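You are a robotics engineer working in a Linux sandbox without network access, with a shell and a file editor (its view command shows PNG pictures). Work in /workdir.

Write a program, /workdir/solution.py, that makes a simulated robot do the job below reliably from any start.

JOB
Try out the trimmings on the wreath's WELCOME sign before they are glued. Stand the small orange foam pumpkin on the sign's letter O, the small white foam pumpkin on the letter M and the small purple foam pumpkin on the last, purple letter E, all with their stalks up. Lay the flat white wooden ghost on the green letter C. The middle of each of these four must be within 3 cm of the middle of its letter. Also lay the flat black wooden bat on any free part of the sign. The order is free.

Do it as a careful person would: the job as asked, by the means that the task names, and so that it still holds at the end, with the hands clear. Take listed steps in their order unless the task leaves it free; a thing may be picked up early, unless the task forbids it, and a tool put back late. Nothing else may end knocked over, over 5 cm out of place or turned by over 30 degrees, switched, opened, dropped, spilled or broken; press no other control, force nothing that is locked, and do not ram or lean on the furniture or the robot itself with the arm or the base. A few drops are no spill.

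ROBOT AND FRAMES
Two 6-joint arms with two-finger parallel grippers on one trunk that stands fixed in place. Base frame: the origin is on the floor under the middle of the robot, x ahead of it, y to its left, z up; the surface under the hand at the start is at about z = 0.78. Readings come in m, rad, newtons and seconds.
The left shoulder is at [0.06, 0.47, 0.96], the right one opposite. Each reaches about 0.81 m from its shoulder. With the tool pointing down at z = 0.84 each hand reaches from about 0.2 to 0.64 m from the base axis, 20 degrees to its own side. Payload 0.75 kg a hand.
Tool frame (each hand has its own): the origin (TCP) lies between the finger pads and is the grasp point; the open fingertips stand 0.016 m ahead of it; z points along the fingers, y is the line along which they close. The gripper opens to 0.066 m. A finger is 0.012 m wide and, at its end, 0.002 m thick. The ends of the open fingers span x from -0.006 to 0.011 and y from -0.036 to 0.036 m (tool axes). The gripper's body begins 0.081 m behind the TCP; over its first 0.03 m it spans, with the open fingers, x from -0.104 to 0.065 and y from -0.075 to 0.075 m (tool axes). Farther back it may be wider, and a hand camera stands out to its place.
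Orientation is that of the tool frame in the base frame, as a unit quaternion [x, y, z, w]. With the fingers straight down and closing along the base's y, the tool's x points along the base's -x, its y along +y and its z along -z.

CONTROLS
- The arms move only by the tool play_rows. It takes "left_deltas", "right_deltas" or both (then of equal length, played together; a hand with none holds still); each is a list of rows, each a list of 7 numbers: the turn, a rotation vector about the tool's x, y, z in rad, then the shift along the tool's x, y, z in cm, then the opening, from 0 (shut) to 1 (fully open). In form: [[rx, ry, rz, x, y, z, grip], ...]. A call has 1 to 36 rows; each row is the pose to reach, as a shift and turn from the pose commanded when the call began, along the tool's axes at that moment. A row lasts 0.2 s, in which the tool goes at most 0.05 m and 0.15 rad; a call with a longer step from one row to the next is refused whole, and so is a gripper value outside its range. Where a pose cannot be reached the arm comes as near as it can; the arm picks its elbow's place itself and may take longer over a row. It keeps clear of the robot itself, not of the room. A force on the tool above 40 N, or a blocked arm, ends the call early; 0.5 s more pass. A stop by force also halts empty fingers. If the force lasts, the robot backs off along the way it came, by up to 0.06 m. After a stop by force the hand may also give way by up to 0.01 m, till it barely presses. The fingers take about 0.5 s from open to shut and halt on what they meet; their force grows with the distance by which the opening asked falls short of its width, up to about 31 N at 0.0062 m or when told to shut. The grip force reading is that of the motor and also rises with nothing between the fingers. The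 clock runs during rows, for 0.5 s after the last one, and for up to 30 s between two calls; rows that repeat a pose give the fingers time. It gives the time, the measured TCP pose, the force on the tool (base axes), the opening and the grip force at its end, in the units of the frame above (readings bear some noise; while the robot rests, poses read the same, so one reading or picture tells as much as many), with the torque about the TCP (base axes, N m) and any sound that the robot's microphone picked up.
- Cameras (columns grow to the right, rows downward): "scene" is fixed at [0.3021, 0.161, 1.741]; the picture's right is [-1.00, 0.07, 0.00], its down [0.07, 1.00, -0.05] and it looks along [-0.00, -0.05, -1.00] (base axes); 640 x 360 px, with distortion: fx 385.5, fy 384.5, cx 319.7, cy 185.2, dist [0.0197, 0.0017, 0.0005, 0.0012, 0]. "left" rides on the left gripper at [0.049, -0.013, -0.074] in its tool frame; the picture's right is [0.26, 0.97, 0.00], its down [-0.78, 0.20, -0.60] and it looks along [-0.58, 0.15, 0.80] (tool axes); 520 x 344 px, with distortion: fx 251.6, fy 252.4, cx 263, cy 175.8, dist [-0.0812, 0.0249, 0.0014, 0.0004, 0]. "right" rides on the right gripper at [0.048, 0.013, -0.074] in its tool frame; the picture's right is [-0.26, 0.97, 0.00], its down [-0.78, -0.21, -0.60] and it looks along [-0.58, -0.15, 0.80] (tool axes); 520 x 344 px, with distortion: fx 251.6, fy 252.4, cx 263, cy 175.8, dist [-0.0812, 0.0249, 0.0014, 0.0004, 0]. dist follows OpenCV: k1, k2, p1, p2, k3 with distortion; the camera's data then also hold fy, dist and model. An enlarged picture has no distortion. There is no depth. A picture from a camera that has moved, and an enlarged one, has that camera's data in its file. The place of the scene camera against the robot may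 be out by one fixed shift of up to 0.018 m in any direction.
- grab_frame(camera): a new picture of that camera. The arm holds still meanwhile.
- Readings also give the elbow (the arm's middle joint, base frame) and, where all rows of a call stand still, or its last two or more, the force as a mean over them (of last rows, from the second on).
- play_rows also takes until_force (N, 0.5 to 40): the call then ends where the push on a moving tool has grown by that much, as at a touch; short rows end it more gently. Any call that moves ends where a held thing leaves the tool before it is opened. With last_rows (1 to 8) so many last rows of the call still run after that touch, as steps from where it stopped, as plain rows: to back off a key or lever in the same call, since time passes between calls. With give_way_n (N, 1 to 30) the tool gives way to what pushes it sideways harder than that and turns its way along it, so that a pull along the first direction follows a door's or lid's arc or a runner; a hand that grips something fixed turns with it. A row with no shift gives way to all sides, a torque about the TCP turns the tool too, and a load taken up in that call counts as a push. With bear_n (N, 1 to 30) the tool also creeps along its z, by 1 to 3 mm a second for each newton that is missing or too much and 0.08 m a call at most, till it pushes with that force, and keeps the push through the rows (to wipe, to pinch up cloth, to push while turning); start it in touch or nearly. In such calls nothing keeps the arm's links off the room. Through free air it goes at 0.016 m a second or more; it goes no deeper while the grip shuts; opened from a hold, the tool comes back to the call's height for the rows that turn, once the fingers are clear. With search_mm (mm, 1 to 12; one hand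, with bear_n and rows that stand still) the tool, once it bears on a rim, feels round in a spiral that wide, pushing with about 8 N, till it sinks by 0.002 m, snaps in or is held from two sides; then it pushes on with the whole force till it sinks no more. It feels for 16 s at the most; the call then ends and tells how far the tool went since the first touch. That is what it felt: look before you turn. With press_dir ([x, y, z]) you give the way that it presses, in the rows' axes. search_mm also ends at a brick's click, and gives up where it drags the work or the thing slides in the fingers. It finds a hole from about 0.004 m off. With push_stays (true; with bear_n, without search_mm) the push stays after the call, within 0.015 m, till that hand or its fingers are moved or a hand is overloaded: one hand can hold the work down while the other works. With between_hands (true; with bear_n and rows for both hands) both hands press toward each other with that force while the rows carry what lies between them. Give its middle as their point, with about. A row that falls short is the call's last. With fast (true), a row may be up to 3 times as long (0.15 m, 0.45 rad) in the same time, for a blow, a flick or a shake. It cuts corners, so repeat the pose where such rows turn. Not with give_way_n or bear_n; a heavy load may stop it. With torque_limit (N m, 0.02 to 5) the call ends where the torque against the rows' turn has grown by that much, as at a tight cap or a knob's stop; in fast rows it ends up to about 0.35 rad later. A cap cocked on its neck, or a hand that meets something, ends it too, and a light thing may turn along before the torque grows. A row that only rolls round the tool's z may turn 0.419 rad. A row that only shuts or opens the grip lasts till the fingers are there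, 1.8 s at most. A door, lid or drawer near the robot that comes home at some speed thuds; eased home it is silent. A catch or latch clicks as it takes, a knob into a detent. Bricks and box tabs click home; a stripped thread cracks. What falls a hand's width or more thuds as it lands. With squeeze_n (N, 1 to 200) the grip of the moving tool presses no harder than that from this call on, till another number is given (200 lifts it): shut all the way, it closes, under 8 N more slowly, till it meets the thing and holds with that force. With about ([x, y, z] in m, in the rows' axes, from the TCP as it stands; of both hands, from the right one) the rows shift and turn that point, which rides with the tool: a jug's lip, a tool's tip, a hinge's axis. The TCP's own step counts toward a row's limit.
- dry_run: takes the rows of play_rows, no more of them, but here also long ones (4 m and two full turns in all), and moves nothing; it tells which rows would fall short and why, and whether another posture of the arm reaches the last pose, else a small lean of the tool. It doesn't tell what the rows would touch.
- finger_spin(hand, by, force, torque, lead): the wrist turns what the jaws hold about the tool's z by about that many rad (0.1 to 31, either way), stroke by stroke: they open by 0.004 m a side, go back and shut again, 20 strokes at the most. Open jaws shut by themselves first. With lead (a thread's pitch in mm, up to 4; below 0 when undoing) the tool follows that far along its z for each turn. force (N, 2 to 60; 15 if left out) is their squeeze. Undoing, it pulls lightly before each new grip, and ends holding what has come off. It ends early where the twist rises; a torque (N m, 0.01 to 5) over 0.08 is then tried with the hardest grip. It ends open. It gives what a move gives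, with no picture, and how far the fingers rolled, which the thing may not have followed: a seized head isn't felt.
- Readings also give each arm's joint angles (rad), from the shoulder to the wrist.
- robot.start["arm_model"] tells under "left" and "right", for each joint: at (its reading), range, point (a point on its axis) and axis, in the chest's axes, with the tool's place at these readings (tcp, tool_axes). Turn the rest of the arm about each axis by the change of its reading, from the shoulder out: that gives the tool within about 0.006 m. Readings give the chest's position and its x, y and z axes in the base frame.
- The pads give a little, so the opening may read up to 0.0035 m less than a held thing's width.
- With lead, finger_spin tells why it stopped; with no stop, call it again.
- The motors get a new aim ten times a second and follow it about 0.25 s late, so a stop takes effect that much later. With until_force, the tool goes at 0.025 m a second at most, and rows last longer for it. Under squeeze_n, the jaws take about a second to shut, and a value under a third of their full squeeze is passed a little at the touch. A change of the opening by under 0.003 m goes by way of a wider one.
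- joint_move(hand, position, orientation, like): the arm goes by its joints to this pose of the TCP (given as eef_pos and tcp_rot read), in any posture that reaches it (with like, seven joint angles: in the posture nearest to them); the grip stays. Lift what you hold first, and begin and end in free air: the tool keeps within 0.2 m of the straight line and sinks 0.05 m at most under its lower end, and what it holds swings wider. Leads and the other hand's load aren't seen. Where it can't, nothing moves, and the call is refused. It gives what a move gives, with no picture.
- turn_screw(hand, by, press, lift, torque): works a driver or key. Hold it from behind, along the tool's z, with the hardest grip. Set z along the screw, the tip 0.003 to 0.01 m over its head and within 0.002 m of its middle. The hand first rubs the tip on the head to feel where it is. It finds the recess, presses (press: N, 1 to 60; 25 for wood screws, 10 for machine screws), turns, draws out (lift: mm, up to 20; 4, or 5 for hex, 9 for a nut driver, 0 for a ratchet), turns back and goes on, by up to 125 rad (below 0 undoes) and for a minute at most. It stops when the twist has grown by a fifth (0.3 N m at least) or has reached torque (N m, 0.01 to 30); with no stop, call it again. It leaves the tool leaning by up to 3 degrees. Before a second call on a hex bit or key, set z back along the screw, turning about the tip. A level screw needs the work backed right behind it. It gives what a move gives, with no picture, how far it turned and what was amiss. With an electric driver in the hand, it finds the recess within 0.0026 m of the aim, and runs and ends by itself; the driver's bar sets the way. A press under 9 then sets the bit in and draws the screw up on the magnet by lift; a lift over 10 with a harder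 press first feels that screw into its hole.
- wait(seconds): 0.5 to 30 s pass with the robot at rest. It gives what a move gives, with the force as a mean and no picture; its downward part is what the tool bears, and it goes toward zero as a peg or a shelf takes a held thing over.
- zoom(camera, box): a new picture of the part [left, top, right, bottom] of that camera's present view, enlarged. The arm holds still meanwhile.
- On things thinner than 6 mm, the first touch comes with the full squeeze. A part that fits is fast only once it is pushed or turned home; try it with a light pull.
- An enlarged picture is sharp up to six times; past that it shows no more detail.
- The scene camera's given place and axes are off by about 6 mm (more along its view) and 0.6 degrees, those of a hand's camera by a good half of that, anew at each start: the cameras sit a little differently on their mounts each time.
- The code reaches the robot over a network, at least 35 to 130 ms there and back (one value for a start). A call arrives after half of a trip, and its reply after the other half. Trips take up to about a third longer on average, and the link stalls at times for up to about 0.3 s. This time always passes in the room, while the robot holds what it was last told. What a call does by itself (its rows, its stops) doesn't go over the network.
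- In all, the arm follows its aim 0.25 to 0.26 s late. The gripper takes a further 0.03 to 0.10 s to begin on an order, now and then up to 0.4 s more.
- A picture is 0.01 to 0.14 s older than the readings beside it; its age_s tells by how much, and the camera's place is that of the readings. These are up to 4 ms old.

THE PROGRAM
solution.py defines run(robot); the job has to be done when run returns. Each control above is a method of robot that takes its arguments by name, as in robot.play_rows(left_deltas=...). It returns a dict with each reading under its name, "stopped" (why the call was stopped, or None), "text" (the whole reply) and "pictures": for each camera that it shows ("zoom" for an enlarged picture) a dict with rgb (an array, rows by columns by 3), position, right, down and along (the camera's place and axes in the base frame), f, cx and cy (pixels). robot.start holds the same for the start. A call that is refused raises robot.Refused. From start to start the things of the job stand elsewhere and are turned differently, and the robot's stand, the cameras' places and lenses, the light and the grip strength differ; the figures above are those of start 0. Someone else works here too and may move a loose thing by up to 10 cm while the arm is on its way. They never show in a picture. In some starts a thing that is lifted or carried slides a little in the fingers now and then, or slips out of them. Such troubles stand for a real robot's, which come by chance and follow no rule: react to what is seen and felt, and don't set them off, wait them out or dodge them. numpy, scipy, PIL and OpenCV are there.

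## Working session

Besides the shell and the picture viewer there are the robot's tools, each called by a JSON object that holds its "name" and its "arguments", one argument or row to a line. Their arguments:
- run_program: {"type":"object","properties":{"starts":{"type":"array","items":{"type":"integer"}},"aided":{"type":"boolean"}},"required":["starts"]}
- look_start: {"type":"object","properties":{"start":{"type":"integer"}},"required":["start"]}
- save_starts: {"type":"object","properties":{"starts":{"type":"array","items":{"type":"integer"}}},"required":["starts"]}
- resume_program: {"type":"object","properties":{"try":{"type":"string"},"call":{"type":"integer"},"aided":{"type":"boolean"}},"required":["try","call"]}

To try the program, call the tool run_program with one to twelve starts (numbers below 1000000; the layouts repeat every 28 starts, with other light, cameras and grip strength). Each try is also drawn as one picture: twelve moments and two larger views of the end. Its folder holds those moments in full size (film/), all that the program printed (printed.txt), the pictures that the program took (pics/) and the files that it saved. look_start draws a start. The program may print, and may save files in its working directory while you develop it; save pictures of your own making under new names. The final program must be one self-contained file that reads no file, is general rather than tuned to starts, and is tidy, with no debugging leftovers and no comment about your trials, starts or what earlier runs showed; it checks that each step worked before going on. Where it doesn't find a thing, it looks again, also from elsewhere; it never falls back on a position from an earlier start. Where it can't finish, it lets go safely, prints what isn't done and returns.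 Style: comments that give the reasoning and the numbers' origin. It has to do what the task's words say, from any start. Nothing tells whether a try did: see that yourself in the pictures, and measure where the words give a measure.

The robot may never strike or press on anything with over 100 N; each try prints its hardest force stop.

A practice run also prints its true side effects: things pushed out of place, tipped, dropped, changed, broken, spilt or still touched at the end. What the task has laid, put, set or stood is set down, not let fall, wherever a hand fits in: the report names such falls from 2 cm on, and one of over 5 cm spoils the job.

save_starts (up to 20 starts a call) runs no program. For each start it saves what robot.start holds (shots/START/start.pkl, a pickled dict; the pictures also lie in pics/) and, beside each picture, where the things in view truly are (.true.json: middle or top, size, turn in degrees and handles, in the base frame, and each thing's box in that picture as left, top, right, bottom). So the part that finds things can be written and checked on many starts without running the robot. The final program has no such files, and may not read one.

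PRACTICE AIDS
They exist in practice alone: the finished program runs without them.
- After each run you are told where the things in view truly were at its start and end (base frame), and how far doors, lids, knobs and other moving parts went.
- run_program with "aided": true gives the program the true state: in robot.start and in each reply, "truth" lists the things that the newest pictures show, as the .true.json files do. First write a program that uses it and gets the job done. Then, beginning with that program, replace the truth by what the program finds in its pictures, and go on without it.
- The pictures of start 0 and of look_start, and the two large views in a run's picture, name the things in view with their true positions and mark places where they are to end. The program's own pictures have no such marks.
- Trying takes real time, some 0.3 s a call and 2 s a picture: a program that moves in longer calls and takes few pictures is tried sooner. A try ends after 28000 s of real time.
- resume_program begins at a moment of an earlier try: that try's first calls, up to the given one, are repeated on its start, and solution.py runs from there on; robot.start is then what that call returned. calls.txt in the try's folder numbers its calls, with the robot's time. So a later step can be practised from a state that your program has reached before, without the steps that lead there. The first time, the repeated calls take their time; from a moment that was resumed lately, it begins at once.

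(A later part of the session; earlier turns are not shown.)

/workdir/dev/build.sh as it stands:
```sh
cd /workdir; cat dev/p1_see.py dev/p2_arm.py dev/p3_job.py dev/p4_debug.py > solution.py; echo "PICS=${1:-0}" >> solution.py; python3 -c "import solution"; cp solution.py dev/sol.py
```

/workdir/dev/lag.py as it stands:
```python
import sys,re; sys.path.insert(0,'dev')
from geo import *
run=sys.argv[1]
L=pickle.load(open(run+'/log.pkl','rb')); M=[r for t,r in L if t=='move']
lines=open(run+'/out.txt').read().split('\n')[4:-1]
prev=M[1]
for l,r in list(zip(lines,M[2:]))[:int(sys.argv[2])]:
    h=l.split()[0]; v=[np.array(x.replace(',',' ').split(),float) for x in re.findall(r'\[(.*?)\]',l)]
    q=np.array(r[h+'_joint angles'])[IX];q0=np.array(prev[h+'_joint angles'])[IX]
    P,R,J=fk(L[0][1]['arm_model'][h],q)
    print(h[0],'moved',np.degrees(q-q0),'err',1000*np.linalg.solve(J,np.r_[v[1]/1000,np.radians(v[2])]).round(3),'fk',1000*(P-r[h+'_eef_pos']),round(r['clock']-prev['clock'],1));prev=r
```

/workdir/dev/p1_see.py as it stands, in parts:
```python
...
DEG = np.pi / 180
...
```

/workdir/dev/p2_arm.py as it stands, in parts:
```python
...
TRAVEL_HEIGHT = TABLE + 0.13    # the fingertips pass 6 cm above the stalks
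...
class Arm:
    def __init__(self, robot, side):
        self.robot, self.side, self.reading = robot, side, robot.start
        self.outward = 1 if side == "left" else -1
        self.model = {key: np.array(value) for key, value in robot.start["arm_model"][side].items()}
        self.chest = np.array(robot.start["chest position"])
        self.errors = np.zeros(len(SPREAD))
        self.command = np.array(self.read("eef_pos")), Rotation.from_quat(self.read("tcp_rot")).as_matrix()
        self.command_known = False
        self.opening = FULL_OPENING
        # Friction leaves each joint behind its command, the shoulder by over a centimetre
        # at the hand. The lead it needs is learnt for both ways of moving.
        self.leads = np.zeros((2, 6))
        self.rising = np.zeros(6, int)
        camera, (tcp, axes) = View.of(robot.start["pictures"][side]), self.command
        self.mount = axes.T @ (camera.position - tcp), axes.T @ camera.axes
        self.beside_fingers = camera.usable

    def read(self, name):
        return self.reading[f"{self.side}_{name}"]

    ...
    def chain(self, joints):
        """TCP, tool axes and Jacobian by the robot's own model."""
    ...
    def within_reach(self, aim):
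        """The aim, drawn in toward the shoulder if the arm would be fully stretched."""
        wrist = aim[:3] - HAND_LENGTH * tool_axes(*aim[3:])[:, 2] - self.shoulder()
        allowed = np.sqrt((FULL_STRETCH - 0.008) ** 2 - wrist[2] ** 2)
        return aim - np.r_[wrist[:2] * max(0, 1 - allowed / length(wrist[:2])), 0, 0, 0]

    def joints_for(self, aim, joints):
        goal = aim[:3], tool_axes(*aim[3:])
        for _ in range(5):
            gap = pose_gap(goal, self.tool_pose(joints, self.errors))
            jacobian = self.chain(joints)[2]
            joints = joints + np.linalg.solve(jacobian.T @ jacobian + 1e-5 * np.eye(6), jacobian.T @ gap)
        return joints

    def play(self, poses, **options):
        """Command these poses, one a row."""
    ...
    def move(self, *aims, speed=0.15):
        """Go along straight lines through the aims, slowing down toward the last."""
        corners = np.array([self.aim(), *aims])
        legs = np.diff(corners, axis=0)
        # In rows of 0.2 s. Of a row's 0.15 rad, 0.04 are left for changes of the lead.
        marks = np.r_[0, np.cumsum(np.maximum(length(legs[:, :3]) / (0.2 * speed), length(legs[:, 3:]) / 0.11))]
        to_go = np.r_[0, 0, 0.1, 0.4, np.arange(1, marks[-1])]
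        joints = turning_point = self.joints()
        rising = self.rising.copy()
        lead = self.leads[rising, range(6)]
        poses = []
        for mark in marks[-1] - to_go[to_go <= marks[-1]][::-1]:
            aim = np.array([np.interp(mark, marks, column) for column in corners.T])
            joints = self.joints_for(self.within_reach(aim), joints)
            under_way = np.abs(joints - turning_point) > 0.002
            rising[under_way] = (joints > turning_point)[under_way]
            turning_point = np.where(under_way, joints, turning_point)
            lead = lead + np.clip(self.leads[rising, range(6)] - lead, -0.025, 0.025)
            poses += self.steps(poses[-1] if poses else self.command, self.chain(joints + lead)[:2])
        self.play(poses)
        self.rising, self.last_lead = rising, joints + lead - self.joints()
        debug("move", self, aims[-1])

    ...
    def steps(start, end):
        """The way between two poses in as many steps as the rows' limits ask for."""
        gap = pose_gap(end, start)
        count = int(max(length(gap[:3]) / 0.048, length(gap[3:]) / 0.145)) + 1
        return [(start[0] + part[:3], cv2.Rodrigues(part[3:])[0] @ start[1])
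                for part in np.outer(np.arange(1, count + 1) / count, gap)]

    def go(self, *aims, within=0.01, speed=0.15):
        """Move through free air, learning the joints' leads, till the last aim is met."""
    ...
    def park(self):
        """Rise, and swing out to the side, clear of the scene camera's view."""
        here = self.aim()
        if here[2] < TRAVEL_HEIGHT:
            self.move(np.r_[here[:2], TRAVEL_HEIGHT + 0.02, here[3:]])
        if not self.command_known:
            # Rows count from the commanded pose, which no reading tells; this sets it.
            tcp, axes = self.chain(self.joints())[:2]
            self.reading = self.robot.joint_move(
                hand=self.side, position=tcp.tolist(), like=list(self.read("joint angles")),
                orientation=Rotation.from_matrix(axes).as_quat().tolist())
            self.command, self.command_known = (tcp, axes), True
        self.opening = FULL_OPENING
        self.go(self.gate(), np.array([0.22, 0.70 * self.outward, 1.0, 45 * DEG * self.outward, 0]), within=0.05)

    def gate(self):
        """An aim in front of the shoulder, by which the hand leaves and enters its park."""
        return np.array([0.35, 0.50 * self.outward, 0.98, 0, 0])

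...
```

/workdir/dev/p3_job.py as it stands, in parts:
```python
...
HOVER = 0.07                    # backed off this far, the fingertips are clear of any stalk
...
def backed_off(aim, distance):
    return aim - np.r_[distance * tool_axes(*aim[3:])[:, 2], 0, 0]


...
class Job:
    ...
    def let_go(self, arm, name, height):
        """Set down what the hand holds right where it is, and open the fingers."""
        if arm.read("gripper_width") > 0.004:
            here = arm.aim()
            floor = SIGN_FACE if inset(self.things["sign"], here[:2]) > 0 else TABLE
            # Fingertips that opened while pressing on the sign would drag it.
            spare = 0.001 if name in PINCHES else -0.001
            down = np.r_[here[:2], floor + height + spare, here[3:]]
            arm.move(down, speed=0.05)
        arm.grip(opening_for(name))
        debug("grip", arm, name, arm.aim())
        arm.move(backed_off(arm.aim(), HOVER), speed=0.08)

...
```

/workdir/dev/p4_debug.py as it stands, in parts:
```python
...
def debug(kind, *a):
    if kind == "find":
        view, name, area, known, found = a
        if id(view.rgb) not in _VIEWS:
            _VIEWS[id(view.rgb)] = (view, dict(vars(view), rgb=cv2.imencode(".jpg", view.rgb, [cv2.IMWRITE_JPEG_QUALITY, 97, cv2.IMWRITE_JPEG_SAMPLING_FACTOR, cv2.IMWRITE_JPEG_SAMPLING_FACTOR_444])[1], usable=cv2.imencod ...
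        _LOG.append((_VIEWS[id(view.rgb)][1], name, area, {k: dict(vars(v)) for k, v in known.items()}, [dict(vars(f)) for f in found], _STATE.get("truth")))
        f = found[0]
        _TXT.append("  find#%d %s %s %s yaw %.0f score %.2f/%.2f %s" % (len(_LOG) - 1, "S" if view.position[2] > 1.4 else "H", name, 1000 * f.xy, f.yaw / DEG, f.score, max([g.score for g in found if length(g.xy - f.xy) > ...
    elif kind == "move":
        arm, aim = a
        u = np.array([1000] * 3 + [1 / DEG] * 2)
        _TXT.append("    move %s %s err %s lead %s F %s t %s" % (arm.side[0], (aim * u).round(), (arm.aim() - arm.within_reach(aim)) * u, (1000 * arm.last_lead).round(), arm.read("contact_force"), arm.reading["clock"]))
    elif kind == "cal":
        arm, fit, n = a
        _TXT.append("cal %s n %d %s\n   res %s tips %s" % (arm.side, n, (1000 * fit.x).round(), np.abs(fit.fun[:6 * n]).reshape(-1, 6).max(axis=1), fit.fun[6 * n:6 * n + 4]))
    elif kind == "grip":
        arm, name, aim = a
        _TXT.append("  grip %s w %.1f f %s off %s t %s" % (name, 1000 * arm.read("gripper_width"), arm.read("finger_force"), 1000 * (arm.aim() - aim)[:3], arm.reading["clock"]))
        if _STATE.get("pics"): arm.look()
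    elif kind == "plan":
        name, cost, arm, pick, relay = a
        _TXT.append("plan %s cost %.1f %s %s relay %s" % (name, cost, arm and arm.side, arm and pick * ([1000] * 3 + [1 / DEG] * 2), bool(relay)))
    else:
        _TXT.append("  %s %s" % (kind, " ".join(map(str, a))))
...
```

```bash
cd /workdir; grep -v -e " S " -e "700\." runs/008_start0/out.txt | sed -e 's/lead .*F/F/' -e 's/  */ /g' -e 's/\. / /g' | cut -c1-150
```

```text
 move l [467 241 910 -29 0.] err [-0.7 0.5 -1.1 0 -0.3] F [3.3, -1.8, 7.1] t 21.7
 move l [491 256 910 -84 0.] err [ 1.3 2.8 0 0.4 -0.3] F [0.8, -1.1, 6.2] t 25.0
 move l [439 56 910 -48 20.] err [-0.2 0.3 -0.4 -0.2 0.1] F [2.9, -2.6, 6.4] t 27.9
 move l [466 105 910 21 0.] err [ 0.5 1.1 -1.9 0.2 0 ] F [3.6, -4.2, 5.1] t 31.8
 reg 382 409
 reg 386 422
 reg 259 287
 reg 375 395
cal left n 4 [ 3 -14 -1 2 -13 -7 -4 3 -3 -7 4 -4 -3 5 -2 -1 -1.]
 res [0.6 0.6 0.9 1 ] tips [ 0.3 0.5 -0.4 -0.3]
 move r [ 470 -133 910 39 0.] err [-0.5 -1.5 -2.8 -0.4 -0.3] F [6.0, 3.9, 6.2] t 50.4
 move r [ 496 -144 910 94 0.] err [ 1.7 -0.5 1 0.1 -0.2] F [6.1, 4.6, 7.3] t 53.8
 move r [445 51 910 54 20.] err [ -1.4 -0.9 -11.2 0.1 -0.7] F [-4.6, -8.1, 1.2] t 56.8
 move r [464 3 910 -13 0.] err [-0.8 -1 -3.4 0.2 -0.2] F [8.4, 10.8, 2.6] t 60.7
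 reg 356 403
 reg 352 440
 reg 264 305
 reg 318 350
cal right n 4 [ -0 5 1 -23 -11 54 7 3 -1 6 2 4 -0 -5 3 -1 2.]
 res [0.8 1.9 0.4 0.8] tips [-0.2 -0.2 -0.1 0.3]
 move r [444 -33 930 -16 1.] err [ -0.6 -0.4 -23.8 -0.1 -0.8] F [23.2, 27.6, 0.2] t 69.6
plan ghost cost 0.5 left [320.9 104.9 796.7 -0.4 5 ] relay False
 move l [315 105 866 -0 5.] err [ 0.6 -1.1 -0.6 0.2 -0.3] F [2.8, -2.1, 7.1] t 87.3
 find#12 H ghost [334.4 104.8] yaw -90 score 0.96/0.41 0
 move l [319 105 809 -0 5.] err [2.5 2.5 0.2 0.2 0.2] F [1.5, -3.7, 6.1] t 89.6
 move l [319 105 809 -0 5.] err [-1.1 -0.4 -0.4 0 -0.1] F [-8.9, 13.9, 2.0] t 90.8
 move l [320 105 794 -0 5.] err [-0.1 -0.4 1.3 0.2 -0.1] F [1.0, -3.4, 9.6] t 92.4
 move l [320 105 791 -0 5.] err [ 0.4 -0.6 4.4 0.1 0.1] F [0.5, -1.2, 15.0] t 93.8
 grip ghost w 41.1 f 18.6 off [ 0.7 0.8 -1 ] t 95.8
 move l [482 63 824 -30 5.] err [-0.7 -0.4 -1.4 -0.1 -0.2] F [-21.8, 21.4, 0.1] t 99.2
 grip ghost w 41.1 f 18.1 off [-0.7 -0.4 21.5] t 99.2
 move l [481 62 801 -30 5.] err [1.5 1.4 0.7 0.1 0.1] F [4.2, -2.9, 8.7] t 104.0
 grip ghost w 54.0 f 0.1 off [0 0 0.] t 105.8
 move l [477 66 872 -30 5.] err [ -2.9 3.9 -32.5 -0.2 -3 ] F [-1.4, 0.8, -9.6] t 108.2
 move l [474 70 930 -30 2.] err [ -0.6 -0 -21.7 0 -2 ] F [-7.3, 6.9, -7.5] t 110.2
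plan purple pumpkin cost 0.0 right [ 477.8 -220.5 803 30 0 ] relay False
 move r [ 478 -220 873 30 0.] err [ 1.8 2.2 0 -0.2 0.2] F [4.1, 1.9, 5.6] t 127.0
 find#20 H purple pumpkin [ 325.2 -384 ] yaw -186 score 0.00/0.00 [0.0, 0.0, 0.0]
 move r [ 479 -219 930 30 0.] err [ -0.4 -0.7 -20.7 -0.1 -2.5] F [-3.2, -2.3, -9.0] t 130.1
plan purple pumpkin cost 0.0 right [ 404.6 -241.7 803 30 0 ] relay False
 move r [ 405 -242 873 30 0.] err [ 0.8 -0.5 -0.2 -0.1 0 ] F [3.3, 1.9, 6.0] t 145.7
 find#27 H purple pumpkin [ 402.8 -241.2] yaw -186 score 1.06/0.00 [0.8600000143051147, 0.9100000262260437, 0.4000000059604645]
 move r [ 405 -240 838 30 0.] err [ 0.2 0.1 -0.7 0 -0.4] F [2.6, 1.9, 6.6] t 147.7
 move r [ 405 -240 803 30 0.] err [-0.8 -0.6 -0.9 0.1 0 ] F [1.8, 0.8, 6.0] t 149.5
 grip purple pumpkin w 47.4 f 10.8 off [-2.3 0 -1.7] t 151.9
 move r [ 511 -135 829 30 0.] err [ 0.1 -0.3 -0.6 -0.1 -0.2] F [-23.2, -17.7, -0.2] t 155.1
 grip purple pumpkin w 47.4 f 10.9 off [ 0.1 -0.3 21.7] t 155.1
 move r [ 511 -136 804 30 -0.] err [-0.7 -0.5 0.3 0 0.3] F [4.8, 3.6, 7.7] t 159.9
 grip purple pumpkin w 66.0 f 0.0 off [0 0 0.] t 161.5
 move r [ 509 -136 873 30 0.] err [ -3.8 -2.9 -26.1 -0.2 -2.6] F [-2.0, -2.0, -7.8] t 163.8
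 move r [ 506 -139 930 30 -3.] err [ -1.8 0.2 -23.3 -0 -2.1] F [-7.7, -6.4, -8.6] t 165.6
plan white pumpkin cost 0.5 right [ 352.9 -148.4 803.4 50 10 ] relay False
 move r [ 345 -158 872 50 10.] err [-1.4 -1.1 -4.6 -0.2 -0.5] F [2.8, 2.7, 6.7] t 183.0
 move r [ 345 -158 872 50 10.] err [-0.6 -0.3 -3.8 0.2 -0.3] F [-8.8, -9.8, -1.2] t 184.2
 find#35 H white pumpkin [ 357.2 -141.2] yaw -186 score 1.03/0.58 [0.7799999713897705, 0.8899999856948853, 0.6100000143051147]
 move r [ 351 -149 872 50 10.] err [ 0.5 -0.3 -0.2 -0.1 -0 ] F [2.4, 3.5, 5.7] t 186.4
 find#36 H white pumpkin [ 355.6 -142.8] yaw -186 score 1.04/0.61 [0.7900000214576721, 0.8899999856948853, 0.6600000262260437]
 move r [ 353 -146 838 50 10.] err [-0.4 -0.8 -0 -0.2 -0.2] F [2.3, 0.5, 4.8] t 188.4
 move r [ 357 -141 803 50 10.] err [ 0.5 0.7 -0.4 0.3 -0.2] F [-8.7, -11.9, 3.3] t 190.3
 grip white pumpkin w 47.4 f 11.2 off [1 3.2 0.4] t 193.0
 move r [501 -70 832 70 10.] err [ 1.2 -2.4 -1.8 0.1 -0.3] F [-22.8, -18.9, 0.7] t 196.5
 grip white pumpkin w 47.4 f 11.1 off [ 1.2 -2.4 22.5] t 196.5
 move r [503 -73 807 70 10.] err [ 0.9 0.3 -0.4 0.2 0 ] F [3.0, 3.1, 6.3] t 201.7
 grip white pumpkin w 66.0 f 0.0 off [0 0 0.] t 203.5
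 move r [499 -84 874 70 10.] err [ -2.7 -1.7 -23.2 0 -1.9] F [-4.9, -2.9, -8.2] t 205.8
 move r [497 -85 930 70 8.] err [ -1.2 -1 -22.1 0.1 -1.8] F [-4.4, -4.1, -8.9] t 207.6
plan orange pumpkin cost 0.6 right [284.5 -9.7 803.6 70 15 ] relay False
 move r [278 -27 871 70 15.] err [ 0.3 0.5 -0.4 0.4 0.1] F [1.7, 4.9, 6.2] t 225.2
 find#44 H orange pumpkin [285.6 -6.8] yaw -186 score 0.93/0.17 [0.6800000071525574, 0.9100000262260437, 0.9300000071525574]
 move r [283 -14 837 70 15.] err [-1.2 -1.9 -2.4 -0 -0.2] F [-7.2, -15.2, 2.5] t 227.1
 move r [283 -14 837 70 15.] err [ 0.5 1.6 1 -0 0.2] F [-6.9, -16.4, 0.9] t 228.3
 move r [286 -5 804 70 15.] err [-0.6 -1.6 -1.6 -0 -0.3] F [-6.9, -15.2, 3.8] t 230.2
 grip orange pumpkin w 48.3 f 11.5 off [ 0.7 -0.2 -0.2] t 232.5
 move r [493 -10 831 60 15.] err [ 3.6 -4.4 -3.3 -0.3 -0.2] F [-24.3, -23.3, 0.0] t 236.6
 move r [493 -10 831 60 15.] err [-0.3 0.4 -0.6 -0.4 -0.2] F [-21.8, -22.9, -1.7] t 237.8
 grip orange pumpkin w 48.3 f 11.9 off [-0.3 0.4 23.2] t 237.8
 move r [493 -9 806 60 15.] err [-2.2 1 0.3 0.2 -0.1] F [7.8, 8.2, 8.5] t 242.5
 grip orange pumpkin w 66.0 f 0.0 off [0 0 0.] t 244.1
 move r [483 -25 873 60 15.] err [ -4.3 -0.2 -23.5 0.2 -2 ] F [15.3, 16.8, -4.7] t 246.4
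 move r [478 -25 930 60 13.] err [ -0.5 0.9 -18.7 0.1 -1.5] F [3.8, 1.9, -5.5] t 248.3
plan bat cost 0.3 left [477 355.6 796 -63.2 0 ] relay False
 move l [477 356 866 -63 0.] err [-0.3 0.5 -1.3 0.2 -0.1] F [1.1, 0.0, 5.7] t 266.2
 find#52 H bat [475.2 360.4] yaw -63 score 0.93/0.44 0
 move l [477 357 808 -63 0.] err [-0.6 -1.3 0.4 -0.2 0.2] F [4.1, -0.2, 6.0] t 268.5
 move l [477 357 793 -63 0.] err [ 0.1 0.3 2.5 -0.2 -0 ] F [2.0, -0.3, 14.2] t 270.1
 grip bat w 34.8 f 18.0 off [ 1.6 1.2 -0.5] t 272.1
 move l [491 156 824 -50 0.] err [ 1.5 2.7 -2.6 -0.3 -0.4] F [-18.5, 13.6, 0.7] t 276.0
 move l [491 156 824 -50 0.] err [-1 -0.1 -4.2 -0 -0.5] F [5.5, -3.2, 3.9] t 277.2
 move l [491 156 824 -50 0.] err [-1 -0.1 -4.2 0.6 -0.5] F [3.5, -1.9, 1.4] t 278.4
 move l [491 156 824 -50 0.] err [-2.9 -0.2 -5.9 -0.2 -0.7] F [9.9, -8.7, -0.1] t 279.6
 grip bat w 34.8 f 18.0 off [-2.9 -0.2 17.7] t 279.6
 move l [488 156 801 -50 -1.] err [ 1.3 1 1.6 0.1 -0 ] F [0.0, 0.1, 5.5] t 284.6
 grip bat w 48.9 f 0.0 off [0 0 0.] t 286.6
 move l [489 156 872 -50 -1.] err [ -2.3 2.6 -14 0 -1.3] F [0.4, -0.1, -8.6] t 288.9
 move l [486 159 930 -50 -2.] err [ -0.7 1 -13.1 0.1 -1.1] F [-1.5, 0.1, -9.4] t 290.7
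```

View /workdir/runs/008_start0/film.png

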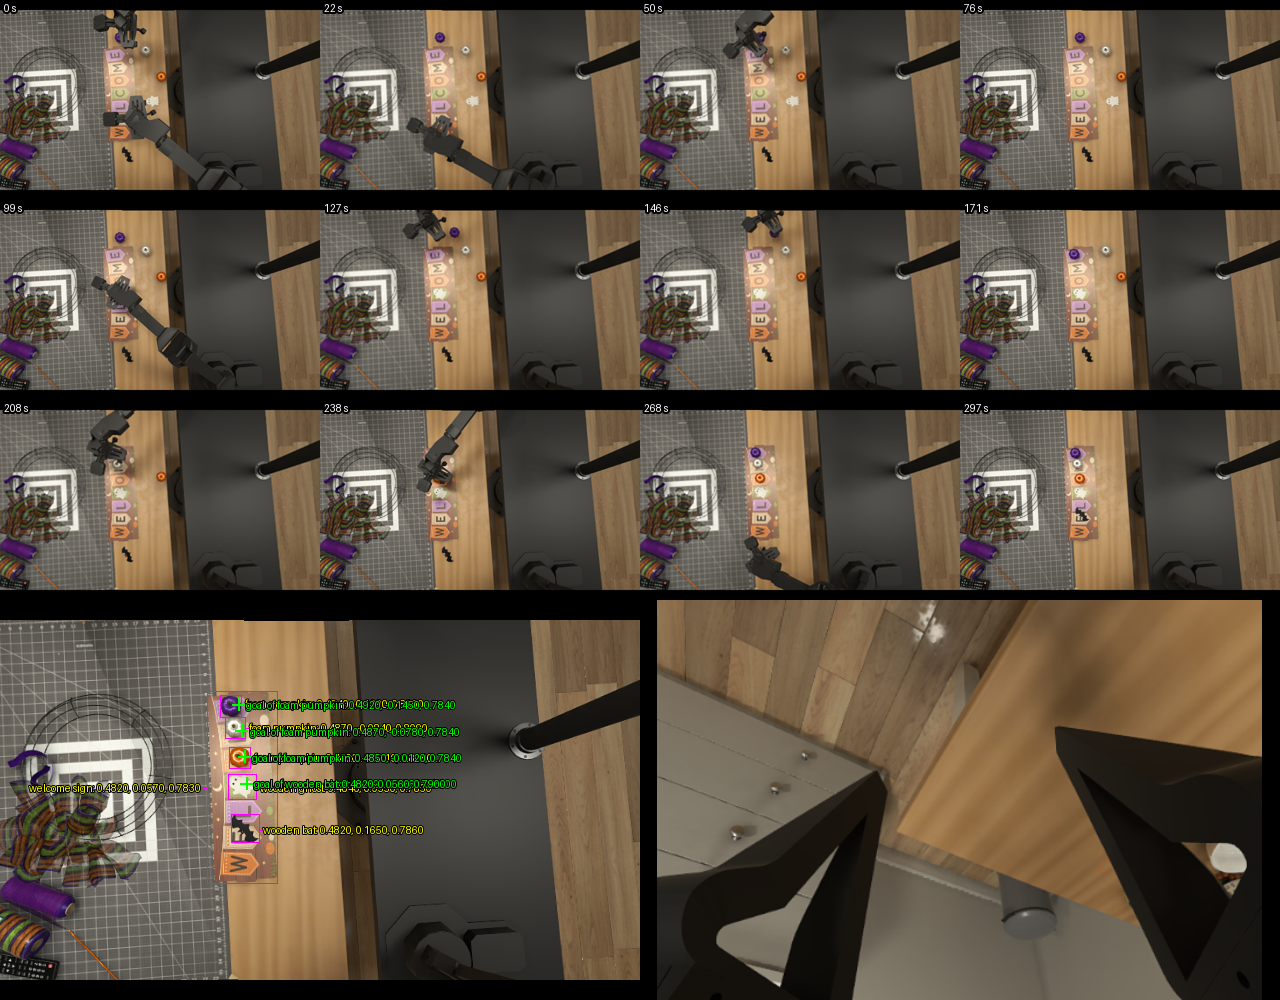

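```bash
cd /workdir; sed -i 's/np.round(getattr(f, "cues", 0), 2).tolist()/np.round(np.array(getattr(f, "cues", 0), float), 2).tolist()/' dev/p4_debug.py; grep -e " S sign" runs/008_start0/out.txt | cut -c8-60 | tr '\n' ';'; tail -5 runs/008_start0/out.txt | sed -E 's/([0-9]\.[0-9]{2})[0-9]+/\1/g'; grep "700\." runs/008_start0/out.txt | sed -e 's/.*lead//' -e 's/F.*//' | head -6; python3 -c "
import cv2,numpy as np,glob
fs=sorted(glob.glob('runs/008_start0/pics/*t.png'))[10:]
ims=[cv2.resize(cv2.imread(f)[:260,70:450],(304,208),interpolation=cv2.INTER_AREA) for f in fs]
del ims[9]; del ims[4]
cv2.imwrite('m.png',np.vstack([np.hstack(ims[i:i+4]) for i in range(0,20,4)]))
"
```

```text
0 S sign [493.6  56. ] yaw -90 score 0.59/0.00 0;6 S sign [493.6  55.4] yaw -90 score 0.61/0.00 0;13 S sign [495.4  53.6] yaw -90 score 0.46/0.00 0;14 S sign [493.6  56.6] yaw -90 score 0.59/0.00 0;21 S sign [493.6  56.6] yaw -90 score 0.59/0.00 0;28 S sign [496.   57.8] yaw -90 score 0.58/0.00 0;29 S sign [493.6  56.6] yaw -90 score 0.57/0.00 0;37 S sign [494.8  57.8] yaw -90 score 0.52/0.00 0;38 S sign [490.6  53.6] yaw -90 score 0.53/0.00 0;45 S sign [493.6  54.8] yaw -90 score 0.43/0.00 0;46 S sign [487.6  49.4] yaw -90 score 0.53/0.00 0;53 S sign [490.  50.] yaw -91 score 0.40/0.00 0;54 S sign [490.6  53. ] yaw -91 score 0.51/0.00 0;  find#55 S ghost [492.   51.6] yaw -122 score 0.93/0.47 0
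  find#56 S purple pumpkin [ 502.  -144.8] yaw -186 score 1.13/0.00 [0.87, 0.93, 0.67]
  find#57 S white pumpkin [495.2 -90.8] yaw -186 score 0.86/0.68 [0.61, 0.99, 0.56]
  find#58 S orange pumpkin [488. -16.] yaw -186 score 1.12/0.00 [0.87, 0.73, 0.69]
  find#59 S bat [490.  161.2] yaw -50 score 0.93/0.41 0
 [ -7.   1. -16.   2.   4.  -3.] 
 [ -3.  -1. -17.  -0.   8.   2.] 
 [ -8.   1. -14.   3.   5.  -3.] 
 [ -1.   1. -15.   1.   2.   3.] 
 [ -4.  -2. -13.   1.   3.  -2.] 
 [ -1.   1. -19.  -1.   5.  -0.] 
```

View /workdir/m.png

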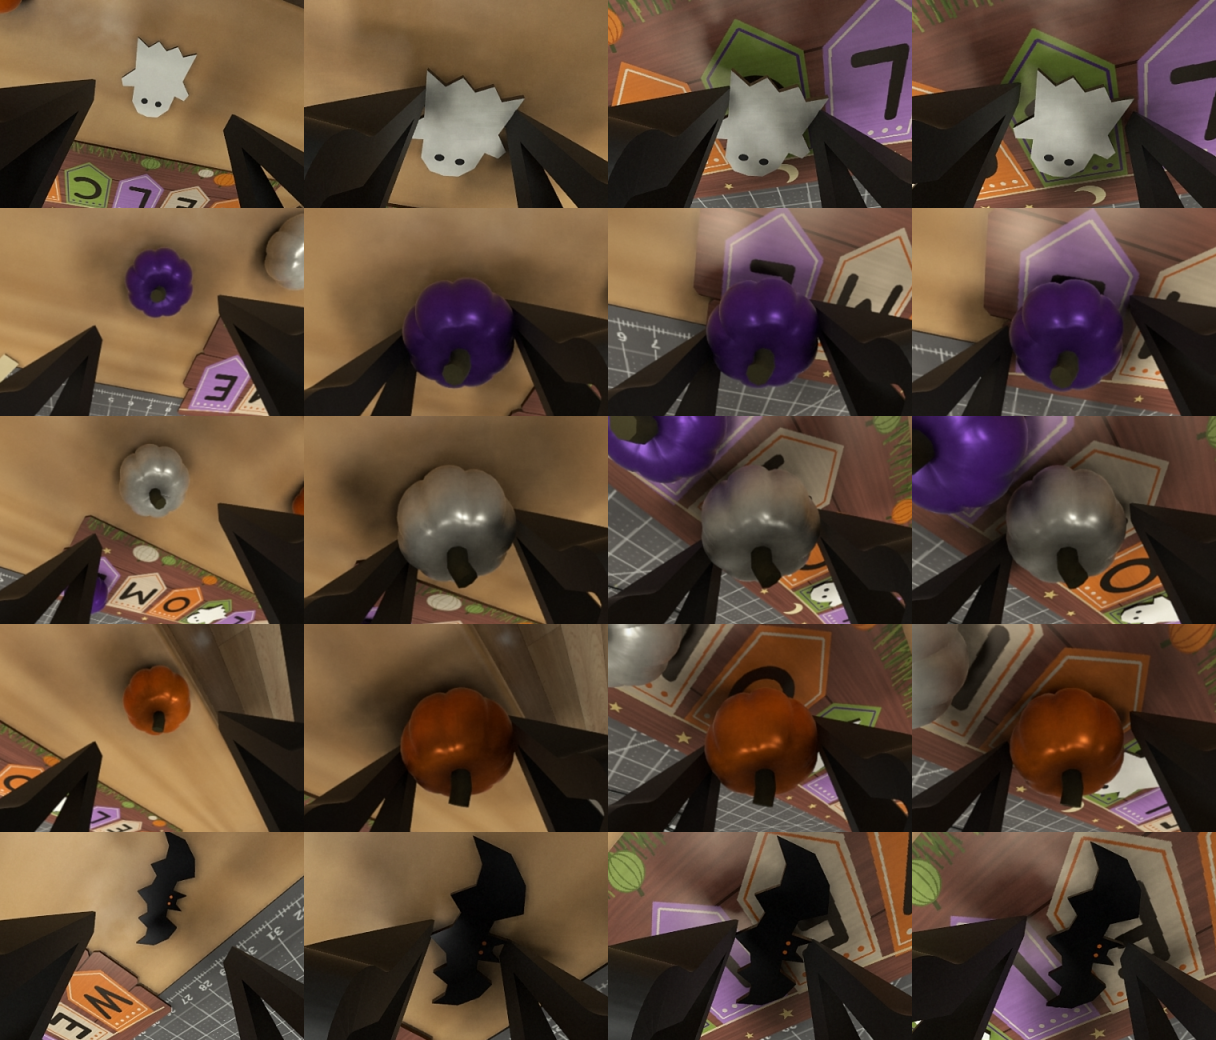

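```bash
cd /workdir; for r in 3 12; do python3 dev/lag.py runs/006_start$r 37 | sed -n '18p;20p;29p;32p;35p' | sed 's/fk.*//'; done; python3 - <<'EOF'
s=open('dev/p2_arm.py').read()
a=s.index("        joints = turning_point = self.joints()"); b=s.index("        debug(\"move\"")
s=s[:a]+'''        joints = turning_point = self.joints()
        rising, poses = self.rising.copy(), []
        for mark in marks[-1] - to_go[to_go <= marks[-1]][::-1]:
            aim = np.array([np.interp(mark, marks, column) for column in corners.T])
            joints = self.joints_for(self.within_reach(aim), joints)
            under_way = np.abs(joints - turning_point) > 0.002
            rising[under_way] = (joints > turning_point)[under_way]
            turning_point = np.where(under_way, joints, turning_point)
            lead = self.leads[rising, range(6)]
            if not poses:               # take up the friction first, so all joints start together
                poses = self.steps(self.command, self.chain(self.joints() + lead)[:2])
            poses += self.steps(poses[-1], self.chain(joints + lead)[:2])
        self.play(poses)
        self.rising, self.last_lead = rising, joints + lead - self.joints()
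'''+s[b:]
s=s.replace("self.leads = np.zeros((2, 6))","self.leads = np.array([[-3, -32, -5, -5, -15, -5], [3, 12, 12, 5, -6, 5]]) / 1000")
s=s.replace("""            self.move(np.r_[here[:2], TRAVEL_HEIGHT + 0.02, here[3:]])""","""            self.go(np.r_[here[:2], TRAVEL_HEIGHT + 0.02, here[3:]], within=0.03)""")
s=s.replace("""        self.go(self.gate(), np.array([0.22, 0.70 * self.outward, 1.0, 45 * DEG * self.outward, 0]), within=0.05)""","""        self.move(self.gate(), np.array([0.22, 0.70 * self.outward, 1.0, 45 * DEG * self.outward, 0]))""")
open('dev/p2_arm.py','w').write(s)
s=open('dev/p3_job.py').read()
s=s.replace("arm.move(backed_off(arm.aim(), HOVER), speed=0.08)","arm.go(arm.aim() + [0, 0, HOVER, 0, 0], within=0.03, speed=0.08)")
open('dev/p3_job.py','w').write(s)
EOF
cat > dev/brief.sh <<'EOF'
for r in "$@"; do echo "== $r"; grep -E -e '^(plan|!!|   res)' -e ' H ' -e 'grip' $r/out.txt | sed -E -e 's/  */ /g' -e 's/\. / /g' -e 's/ pumpkin//' -e 's/yaw -186 //' -e 's/^ grip [a-z]+ w ([0-9.]+).*/w\1/' | tr '\n' ' ' | sed -e 's/plan/\nplan/g'; echo; done
EOF
bash dev/build.sh 1
```

```text
l moved [ 0.   0.8  0.7  0.  -1.5  0. ] err [-0. -6. -5.  2. 13.  1.] 
l moved [ 0.   0.6  0.   0.  -0.6  0. ] err [ -1.  -3. -10.   2.  18.   0.] 
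l moved [ 0.  -2.2 -1.8  0.   5.5  0.1] err [ 0. 45. -1.  2. 10. -4.] 
l moved [ 0.   0.  -0.9  0.   0.5  0. ] err [ 1. 22. -0.  1. 12. -1.] 
l moved [ 0.  -0.1  0.6  0.  -0.4  0. ] err [  1.  42. -20.   2.  21.  -2.] 
l moved [ 0.   1.   0.3  0.  -1.2  0. ] err [ 2. -9. -7.  6. 14. -2.] 
l moved [ 0.   0.7  0.   0.  -0.5  0. ] err [ 1. -9. -4.  6. 16. -3.] 
l moved [ 0.  -2.5 -1.8  0.   5.6  0. ] err [ 2. 34.  9.  6.  4. -5.] 
l moved [ 0.   0.  -0.7  0.   0.4  0. ] err [ 3. 13.  5.  5. 10. -4.] 
l moved [ 0.   0.   0.7  0.  -0.4  0. ] err [  2.  33. -14.   5.  17.  -5.] 
```

{"name": "run_program", "arguments": {
  "starts": [3,14,16,21],
  "aided": true
}}

```text
start 3: the program ran to its end; ended at 450 s after 238 calls; force stops 4, the hardest at 40 N; side effects: none; picture: runs/009_start3/film.png
truly, at the start (base frame, m): wooden ghost middle [0.273, 0.273, 0.781], turned 99.0 degrees; welcome sign middle [0.403, 0.092, 0.783], turned 89.0 degrees; wooden bat middle [0.322, 0.4, 0.781], turned 15.0 degrees; foam pumpkin middle [0.235, -0.113, 0.804], turned 121.0 degrees; sign face top [0.407, 0.213, 0.784], turned 88.0 degrees; foam pumpkin middle [0.231, 0.104, 0.804], turned 17.0 degrees; foam pumpkin middle [0.393, -0.342, 0.804], turned 3.0 degrees; flat striped mesh piece middle [0.562, 0.65, 0.782], its own corners [[0.467, 0.777, 0.787], [0.467, 0.523, 0.79], [0.657, 0.523, 0.79], [0.658, 0.777, 0.787]], 100% lying open; tied mesh curl middle [0.727, 0.208, 0.824], its own corners [[0.708, 0.268, 0.803], [0.774, 0.181, 0.826], [0.759, 0.165, 0.824], [0.67, 0.222, 0.812]], 82% lying open; tied mesh curl middle [0.758, 0.055, 0.814], its own corners [[0.771, 0.044, 0.81], [0.77, 0.085, 0.813], [0.754, 0.08, 0.812], [0.743, 0.027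, 0.81]], 100% lying open; tied mesh curl middle [0.75, 0.144, 0.832], its own corners [[0.747, 0.171, 0.834], [0.781, 0.161, 0.832], [0.772, 0.135, 0.828], [0.721, 0.115, 0.819]], 100% lying open; tied mesh curl middle [0.768, 0.09, 0.84], its own corners [[0.762, 0.047, 0.825], [0.787, 0.129, 0.834], [0.781, 0.128, 0.832], [0.745, 0.054, 0.826]], 56% lying open; tied mesh curl middle [0.765, 0.12, 0.871], its own corners [[0.731, 0.108, 0.878], [0.771, 0.159, 0.853], [0.788, 0.146, 0.862], [0.753, 0.095, 0.887]], 32% lying open
truly, at the end (base frame, m): wooden ghost middle [0.405, 0.098, 0.785], turned 51.0 degrees; welcome sign middle [0.409, 0.097, 0.783], turned 89.0 degrees; wooden bat middle [0.389, 0.004, 0.785], turned -61.0 degrees; foam pumpkin middle [0.403, 0.231, 0.808], turned 178.0 degrees; sign face top [0.412, 0.218, 0.784], turned 88.0 degrees; foam pumpkin middle [0.406, 0.162, 0.808], turned 132.0 degrees; foam pumpkin middle [0.404, 0.287, 0.808], turned 70.0 degrees
ghost: stopped in row 1 (left hand): the force on the tool passed its limit at 40 N (the readings are from after the stop); the commanded pose is now the measured one
ghost: stopped in row 1 (left hand): the force on the tool passed its limit at 40 N (the readings are from after the stop); the commanded pose is now the measured one
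ghost: stopped in row 1 (left hand): the force on the tool passed its limit at 40 N (the readings are from after the stop); the commanded pose is now the measured one
bat: stopped in row 1 (left hand): the force on the tool passed its limit at 40 N (the readings are from after the stop); the commanded pose is now the measured one
All five trimmings are in their places.

start 14: the program crashed; ended at 663 s after 323 calls; force stops 7, the hardest at 51 N; side effects: none; picture: runs/009_start14/film.png
truly, at the start (base frame, m): wooden ghost middle [0.231, 0.139, 0.781], turned -170.0 degrees; welcome sign middle [0.405, 0.072, 0.783], turned 91.0 degrees; wooden bat middle [0.261, 0.369, 0.781], turned 154.0 degrees; foam pumpkin middle [0.22, -0.096, 0.804], turned -80.0 degrees; sign face top [0.402, 0.193, 0.784], turned 91.0 degrees; foam pumpkin middle [0.242, 0.015, 0.804], turned -99.0 degrees; foam pumpkin middle [0.34, -0.327, 0.804], turned -82.0 degrees; tied mesh curl middle [0.727, 0.208, 0.824], its own corners [[0.708, 0.268, 0.803], [0.774, 0.181, 0.826], [0.759, 0.165, 0.824], [0.67, 0.222, 0.812]], 82% lying open
truly, at the end (base frame, m): wooden ghost middle [0.231, 0.139, 0.781], turned -170.0 degrees; welcome sign middle [0.405, 0.072, 0.783], turned 91.0 degrees; wooden bat middle [0.259, 0.362, 0.781], turned 154.0 degrees; foam pumpkin middle [0.392, 0.209, 0.808], turned 41.0 degrees; sign face top [0.402, 0.193, 0.784], turned 91.0 degrees; foam pumpkin middle [0.4, 0.137, 0.808], turned 12.0 degrees; foam pumpkin middle [0.385, 0.266, 0.808], turned -51.0 degrees
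it has to be taken another way
ghost: it has to be taken another way
white pumpkin: it has to be taken another way
bat: stopped in row 1 (left hand): the force on the tool passed its limit at 45 N (the readings are from after the stop); the commanded pose is now the measured one
bat: stopped in row 1 (left hand): the force on the tool passed its limit at 40 N (the readings are from after the stop); the commanded pose is now the measured one
bat: stopped in row 1 (left hand): the force on the tool passed its limit at 41 N (the readings are from after the stop); the commanded pose is now the measured one
bat: stopped in row 5 (left hand): the force on the tool passed its limit at 45 N (the readings are from after the stop); the commanded pose is now the measured one
bat: stopped in row 1 (left hand): the force on the tool passed its limit at 46 N (the readings are from after the stop); the commanded pose is now the measured one
bat: stopped in row 1 (left hand): the force on the tool passed its limit at 40 N (the readings are from after the stop); the commanded pose is now the measured one
bat: the fingers missed it
Traceback (most recent call last):
  File "solution.py", line 938, in work
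    self.fetch(arm, name, pick, relay)
    ~~~~~~~~~~^^^^^^^^^^^^^^^^^^^^^^^^
  File "solution.py", line 886, in fetch
    height = self.pick_up(arm, name, pick)
  File "solution.py", line 876, in pick_up
    raise Setback("the fingers missed it")
<run_path>.Setback: the fingers missed it

During handling of the above exception, another exception occurred:

Traceback (most recent call last):
  File "solution.py", line 995, in run
    _run(_Spy(robot))
    ~~~~^^^^^^^^^^^^^
  File "solution.py", line 947, in run
    job.work()
    ~~~~~~~~^^
  File "solution.py", line 941, in work
    arm.grip(opening_for(name))
    ~~~~~~~~^^^^^^^^^^^^^^^^^^^
  File "solution.py", line 531, in grip
    self.play([self.command] * 4, **options)
    ~~~~~~~~~^^^^^^^^^^^^^^^^^^^^^^^^^^^^^^^
  File "solution.py", line 487, in play
    raise Setback(self.reading["stopped"] or "the hand did not get there")
<run_path>.Setback: stopped in row 1 (left hand): the force on the tool passed its limit at 51 N (the readings are from after the stop); the commanded pose is now the measured one

start 16: the program ran to its end; ended at 531 s after 280 calls; force stops 0; side effects: none; picture: runs/009_start16/film.png
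truly, at the start (base frame, m): wooden ghost middle [0.422, 0.105, 0.781], turned 89.0 degrees; welcome sign middle [0.534, 0.06, 0.783], turned -90.0 degrees; wooden bat middle [0.435, 0.386, 0.781], turned -106.0 degrees; foam pumpkin middle [0.342, -0.114, 0.804], turned -90.0 degrees; sign face top [0.534, -0.062, 0.784], turned -91.0 degrees; foam pumpkin middle [0.335, 0.13, 0.804], turned 58.0 degrees; foam pumpkin middle [0.407, -0.4, 0.804], turned 166.0 degrees
truly, at the end (base frame, m): wooden ghost middle [0.431, 0.095, 0.781], turned 78.0 degrees; welcome sign middle [0.542, 0.061, 0.783], turned -91.0 degrees; wooden bat middle [0.548, 0.23, 0.786], turned 161.0 degrees; foam pumpkin middle [0.546, -0.074, 0.809], turned -70.0 degrees; sign face top [0.539, -0.061, 0.784], turned -92.0 degrees; foam pumpkin middle [0.542, -0.002, 0.809], turned 58.0 degrees; foam pumpkin middle [0.552, -0.136, 0.809], turned -175.0 degrees
ghost: stopped in row 4 (left hand): the held thing left the tool; the commanded pose is now the measured one
ghost: stopped in row 5 (left hand): the held thing left the tool; the commanded pose is now the measured one
ghost: stopped in row 5 (left hand): the held thing left the tool; the commanded pose is now the measured one
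ghost: stopped in row 5 (left hand): the held thing left the tool; the commanded pose is now the measured one
ghost: stopped in row 5 (left hand): the held thing left the tool; the commanded pose is now the measured one
ghost: stopped in row 4 (left hand): the held thing left the tool; the commanded pose is now the measured one
ghost: stopped in row 4 (left hand): the held thing left the tool; the commanded pose is now the measured one
Not done: ghost

start 21: the program ran to its end; ended at 439 s after 203 calls; force stops 0; side effects: none; picture: runs/009_start21/film.png
truly, at the start (base frame, m): wooden ghost middle [0.227, 0.213, 0.781], turned -84.0 degrees; welcome sign middle [0.447, 0.048, 0.783], turned -78.0 degrees; wooden bat middle [0.372, 0.396, 0.781], turned 16.0 degrees; foam pumpkin middle [0.252, -0.095, 0.804], turned 175.0 degrees; sign face top [0.472, -0.071, 0.785], turned -79.0 degrees; foam pumpkin middle [0.263, 0.085, 0.804], turned -73.0 degrees; foam pumpkin middle [0.414, -0.308, 0.804], turned -59.0 degrees
truly, at the end (base frame, m): wooden ghost middle [0.455, 0.044, 0.786], turned 28.0 degrees; welcome sign middle [0.447, 0.048, 0.783], turned -78.0 degrees; wooden bat middle [0.417, 0.198, 0.786], turned -29.0 degrees; foam pumpkin middle [0.481, -0.081, 0.809], turned -143.0 degrees; sign face top [0.472, -0.071, 0.785], turned -79.0 degrees; foam pumpkin middle [0.457, -0.019, 0.809], turned -70.0 degrees; foam pumpkin middle [0.506, -0.139, 0.81], turned -48.0 degrees; flat striped mesh piece middle [0.562, 0.65, 0.782], its own corners [[0.467, 0.777, 0.787], [0.467, 0.523, 0.79], [0.657, 0.523, 0.79], [0.657, 0.777, 0.787]], 100% lying open; small bowl middle [0.61, -0.68, 0.801], turned -90.0 degrees
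ghost: stopped in row 4 (left hand): the held thing left the tool; the commanded pose is now the measured one
ghost: stopped in row 4 (left hand): the held thing left the tool; the commanded pose is now the measured one
ghost: it is no longer where it was
ghost: it is no longer where it was
ghost: stopped in row 11 (left hand): the held thing left the tool; the commanded pose is now the measured one
All five trimmings are in their places.
```

```bash
cd /workdir; ls; ls dev runs; wc -l dev/p*.py; cat dev/build.sh dev/brief.sh
```

```text
dev
m.png
m0.png
m12.png
m18.png
m2.png
m6.png
pics
runs
shots
solution.py
start0
dev:
brief.sh
build.sh
cols.py
err.py
errs.pkl
evalshots.py
fit.py
geo.py
lag.py
p1_see.py
p2_arm.py
p3_job.py
p4_debug.py
sol.py
tips.py

runs:
003_start3
004_start0
005_start0
006_start0
006_start12
006_start3
008_start0
009_start14
009_start16
009_start21
009_start3
  361 dev/p1_see.py
  254 dev/p2_arm.py
  334 dev/p3_job.py
   49 dev/p4_debug.py
  998 total
cd /workdir; cat dev/p1_see.py dev/p2_arm.py dev/p3_job.py dev/p4_debug.py > solution.py; echo "PICS=${1:-0}" >> solution.py; python3 -c "import solution"; cp solution.py dev/sol.py
for r in "$@"; do echo "== $r"; grep -E -e '^(plan|!!|   res)' -e ' H ' -e 'grip' $r/out.txt | sed -E -e 's/  */ /g' -e 's/\. / /g' -e 's/ pumpkin//' -e 's/yaw -186 //' -e 's/^ grip [a-z]+ w ([0-9.]+).*/w\1/' | tr '\n' ' ' | sed -e 's/plan/\nplan/g'; echo; done
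```

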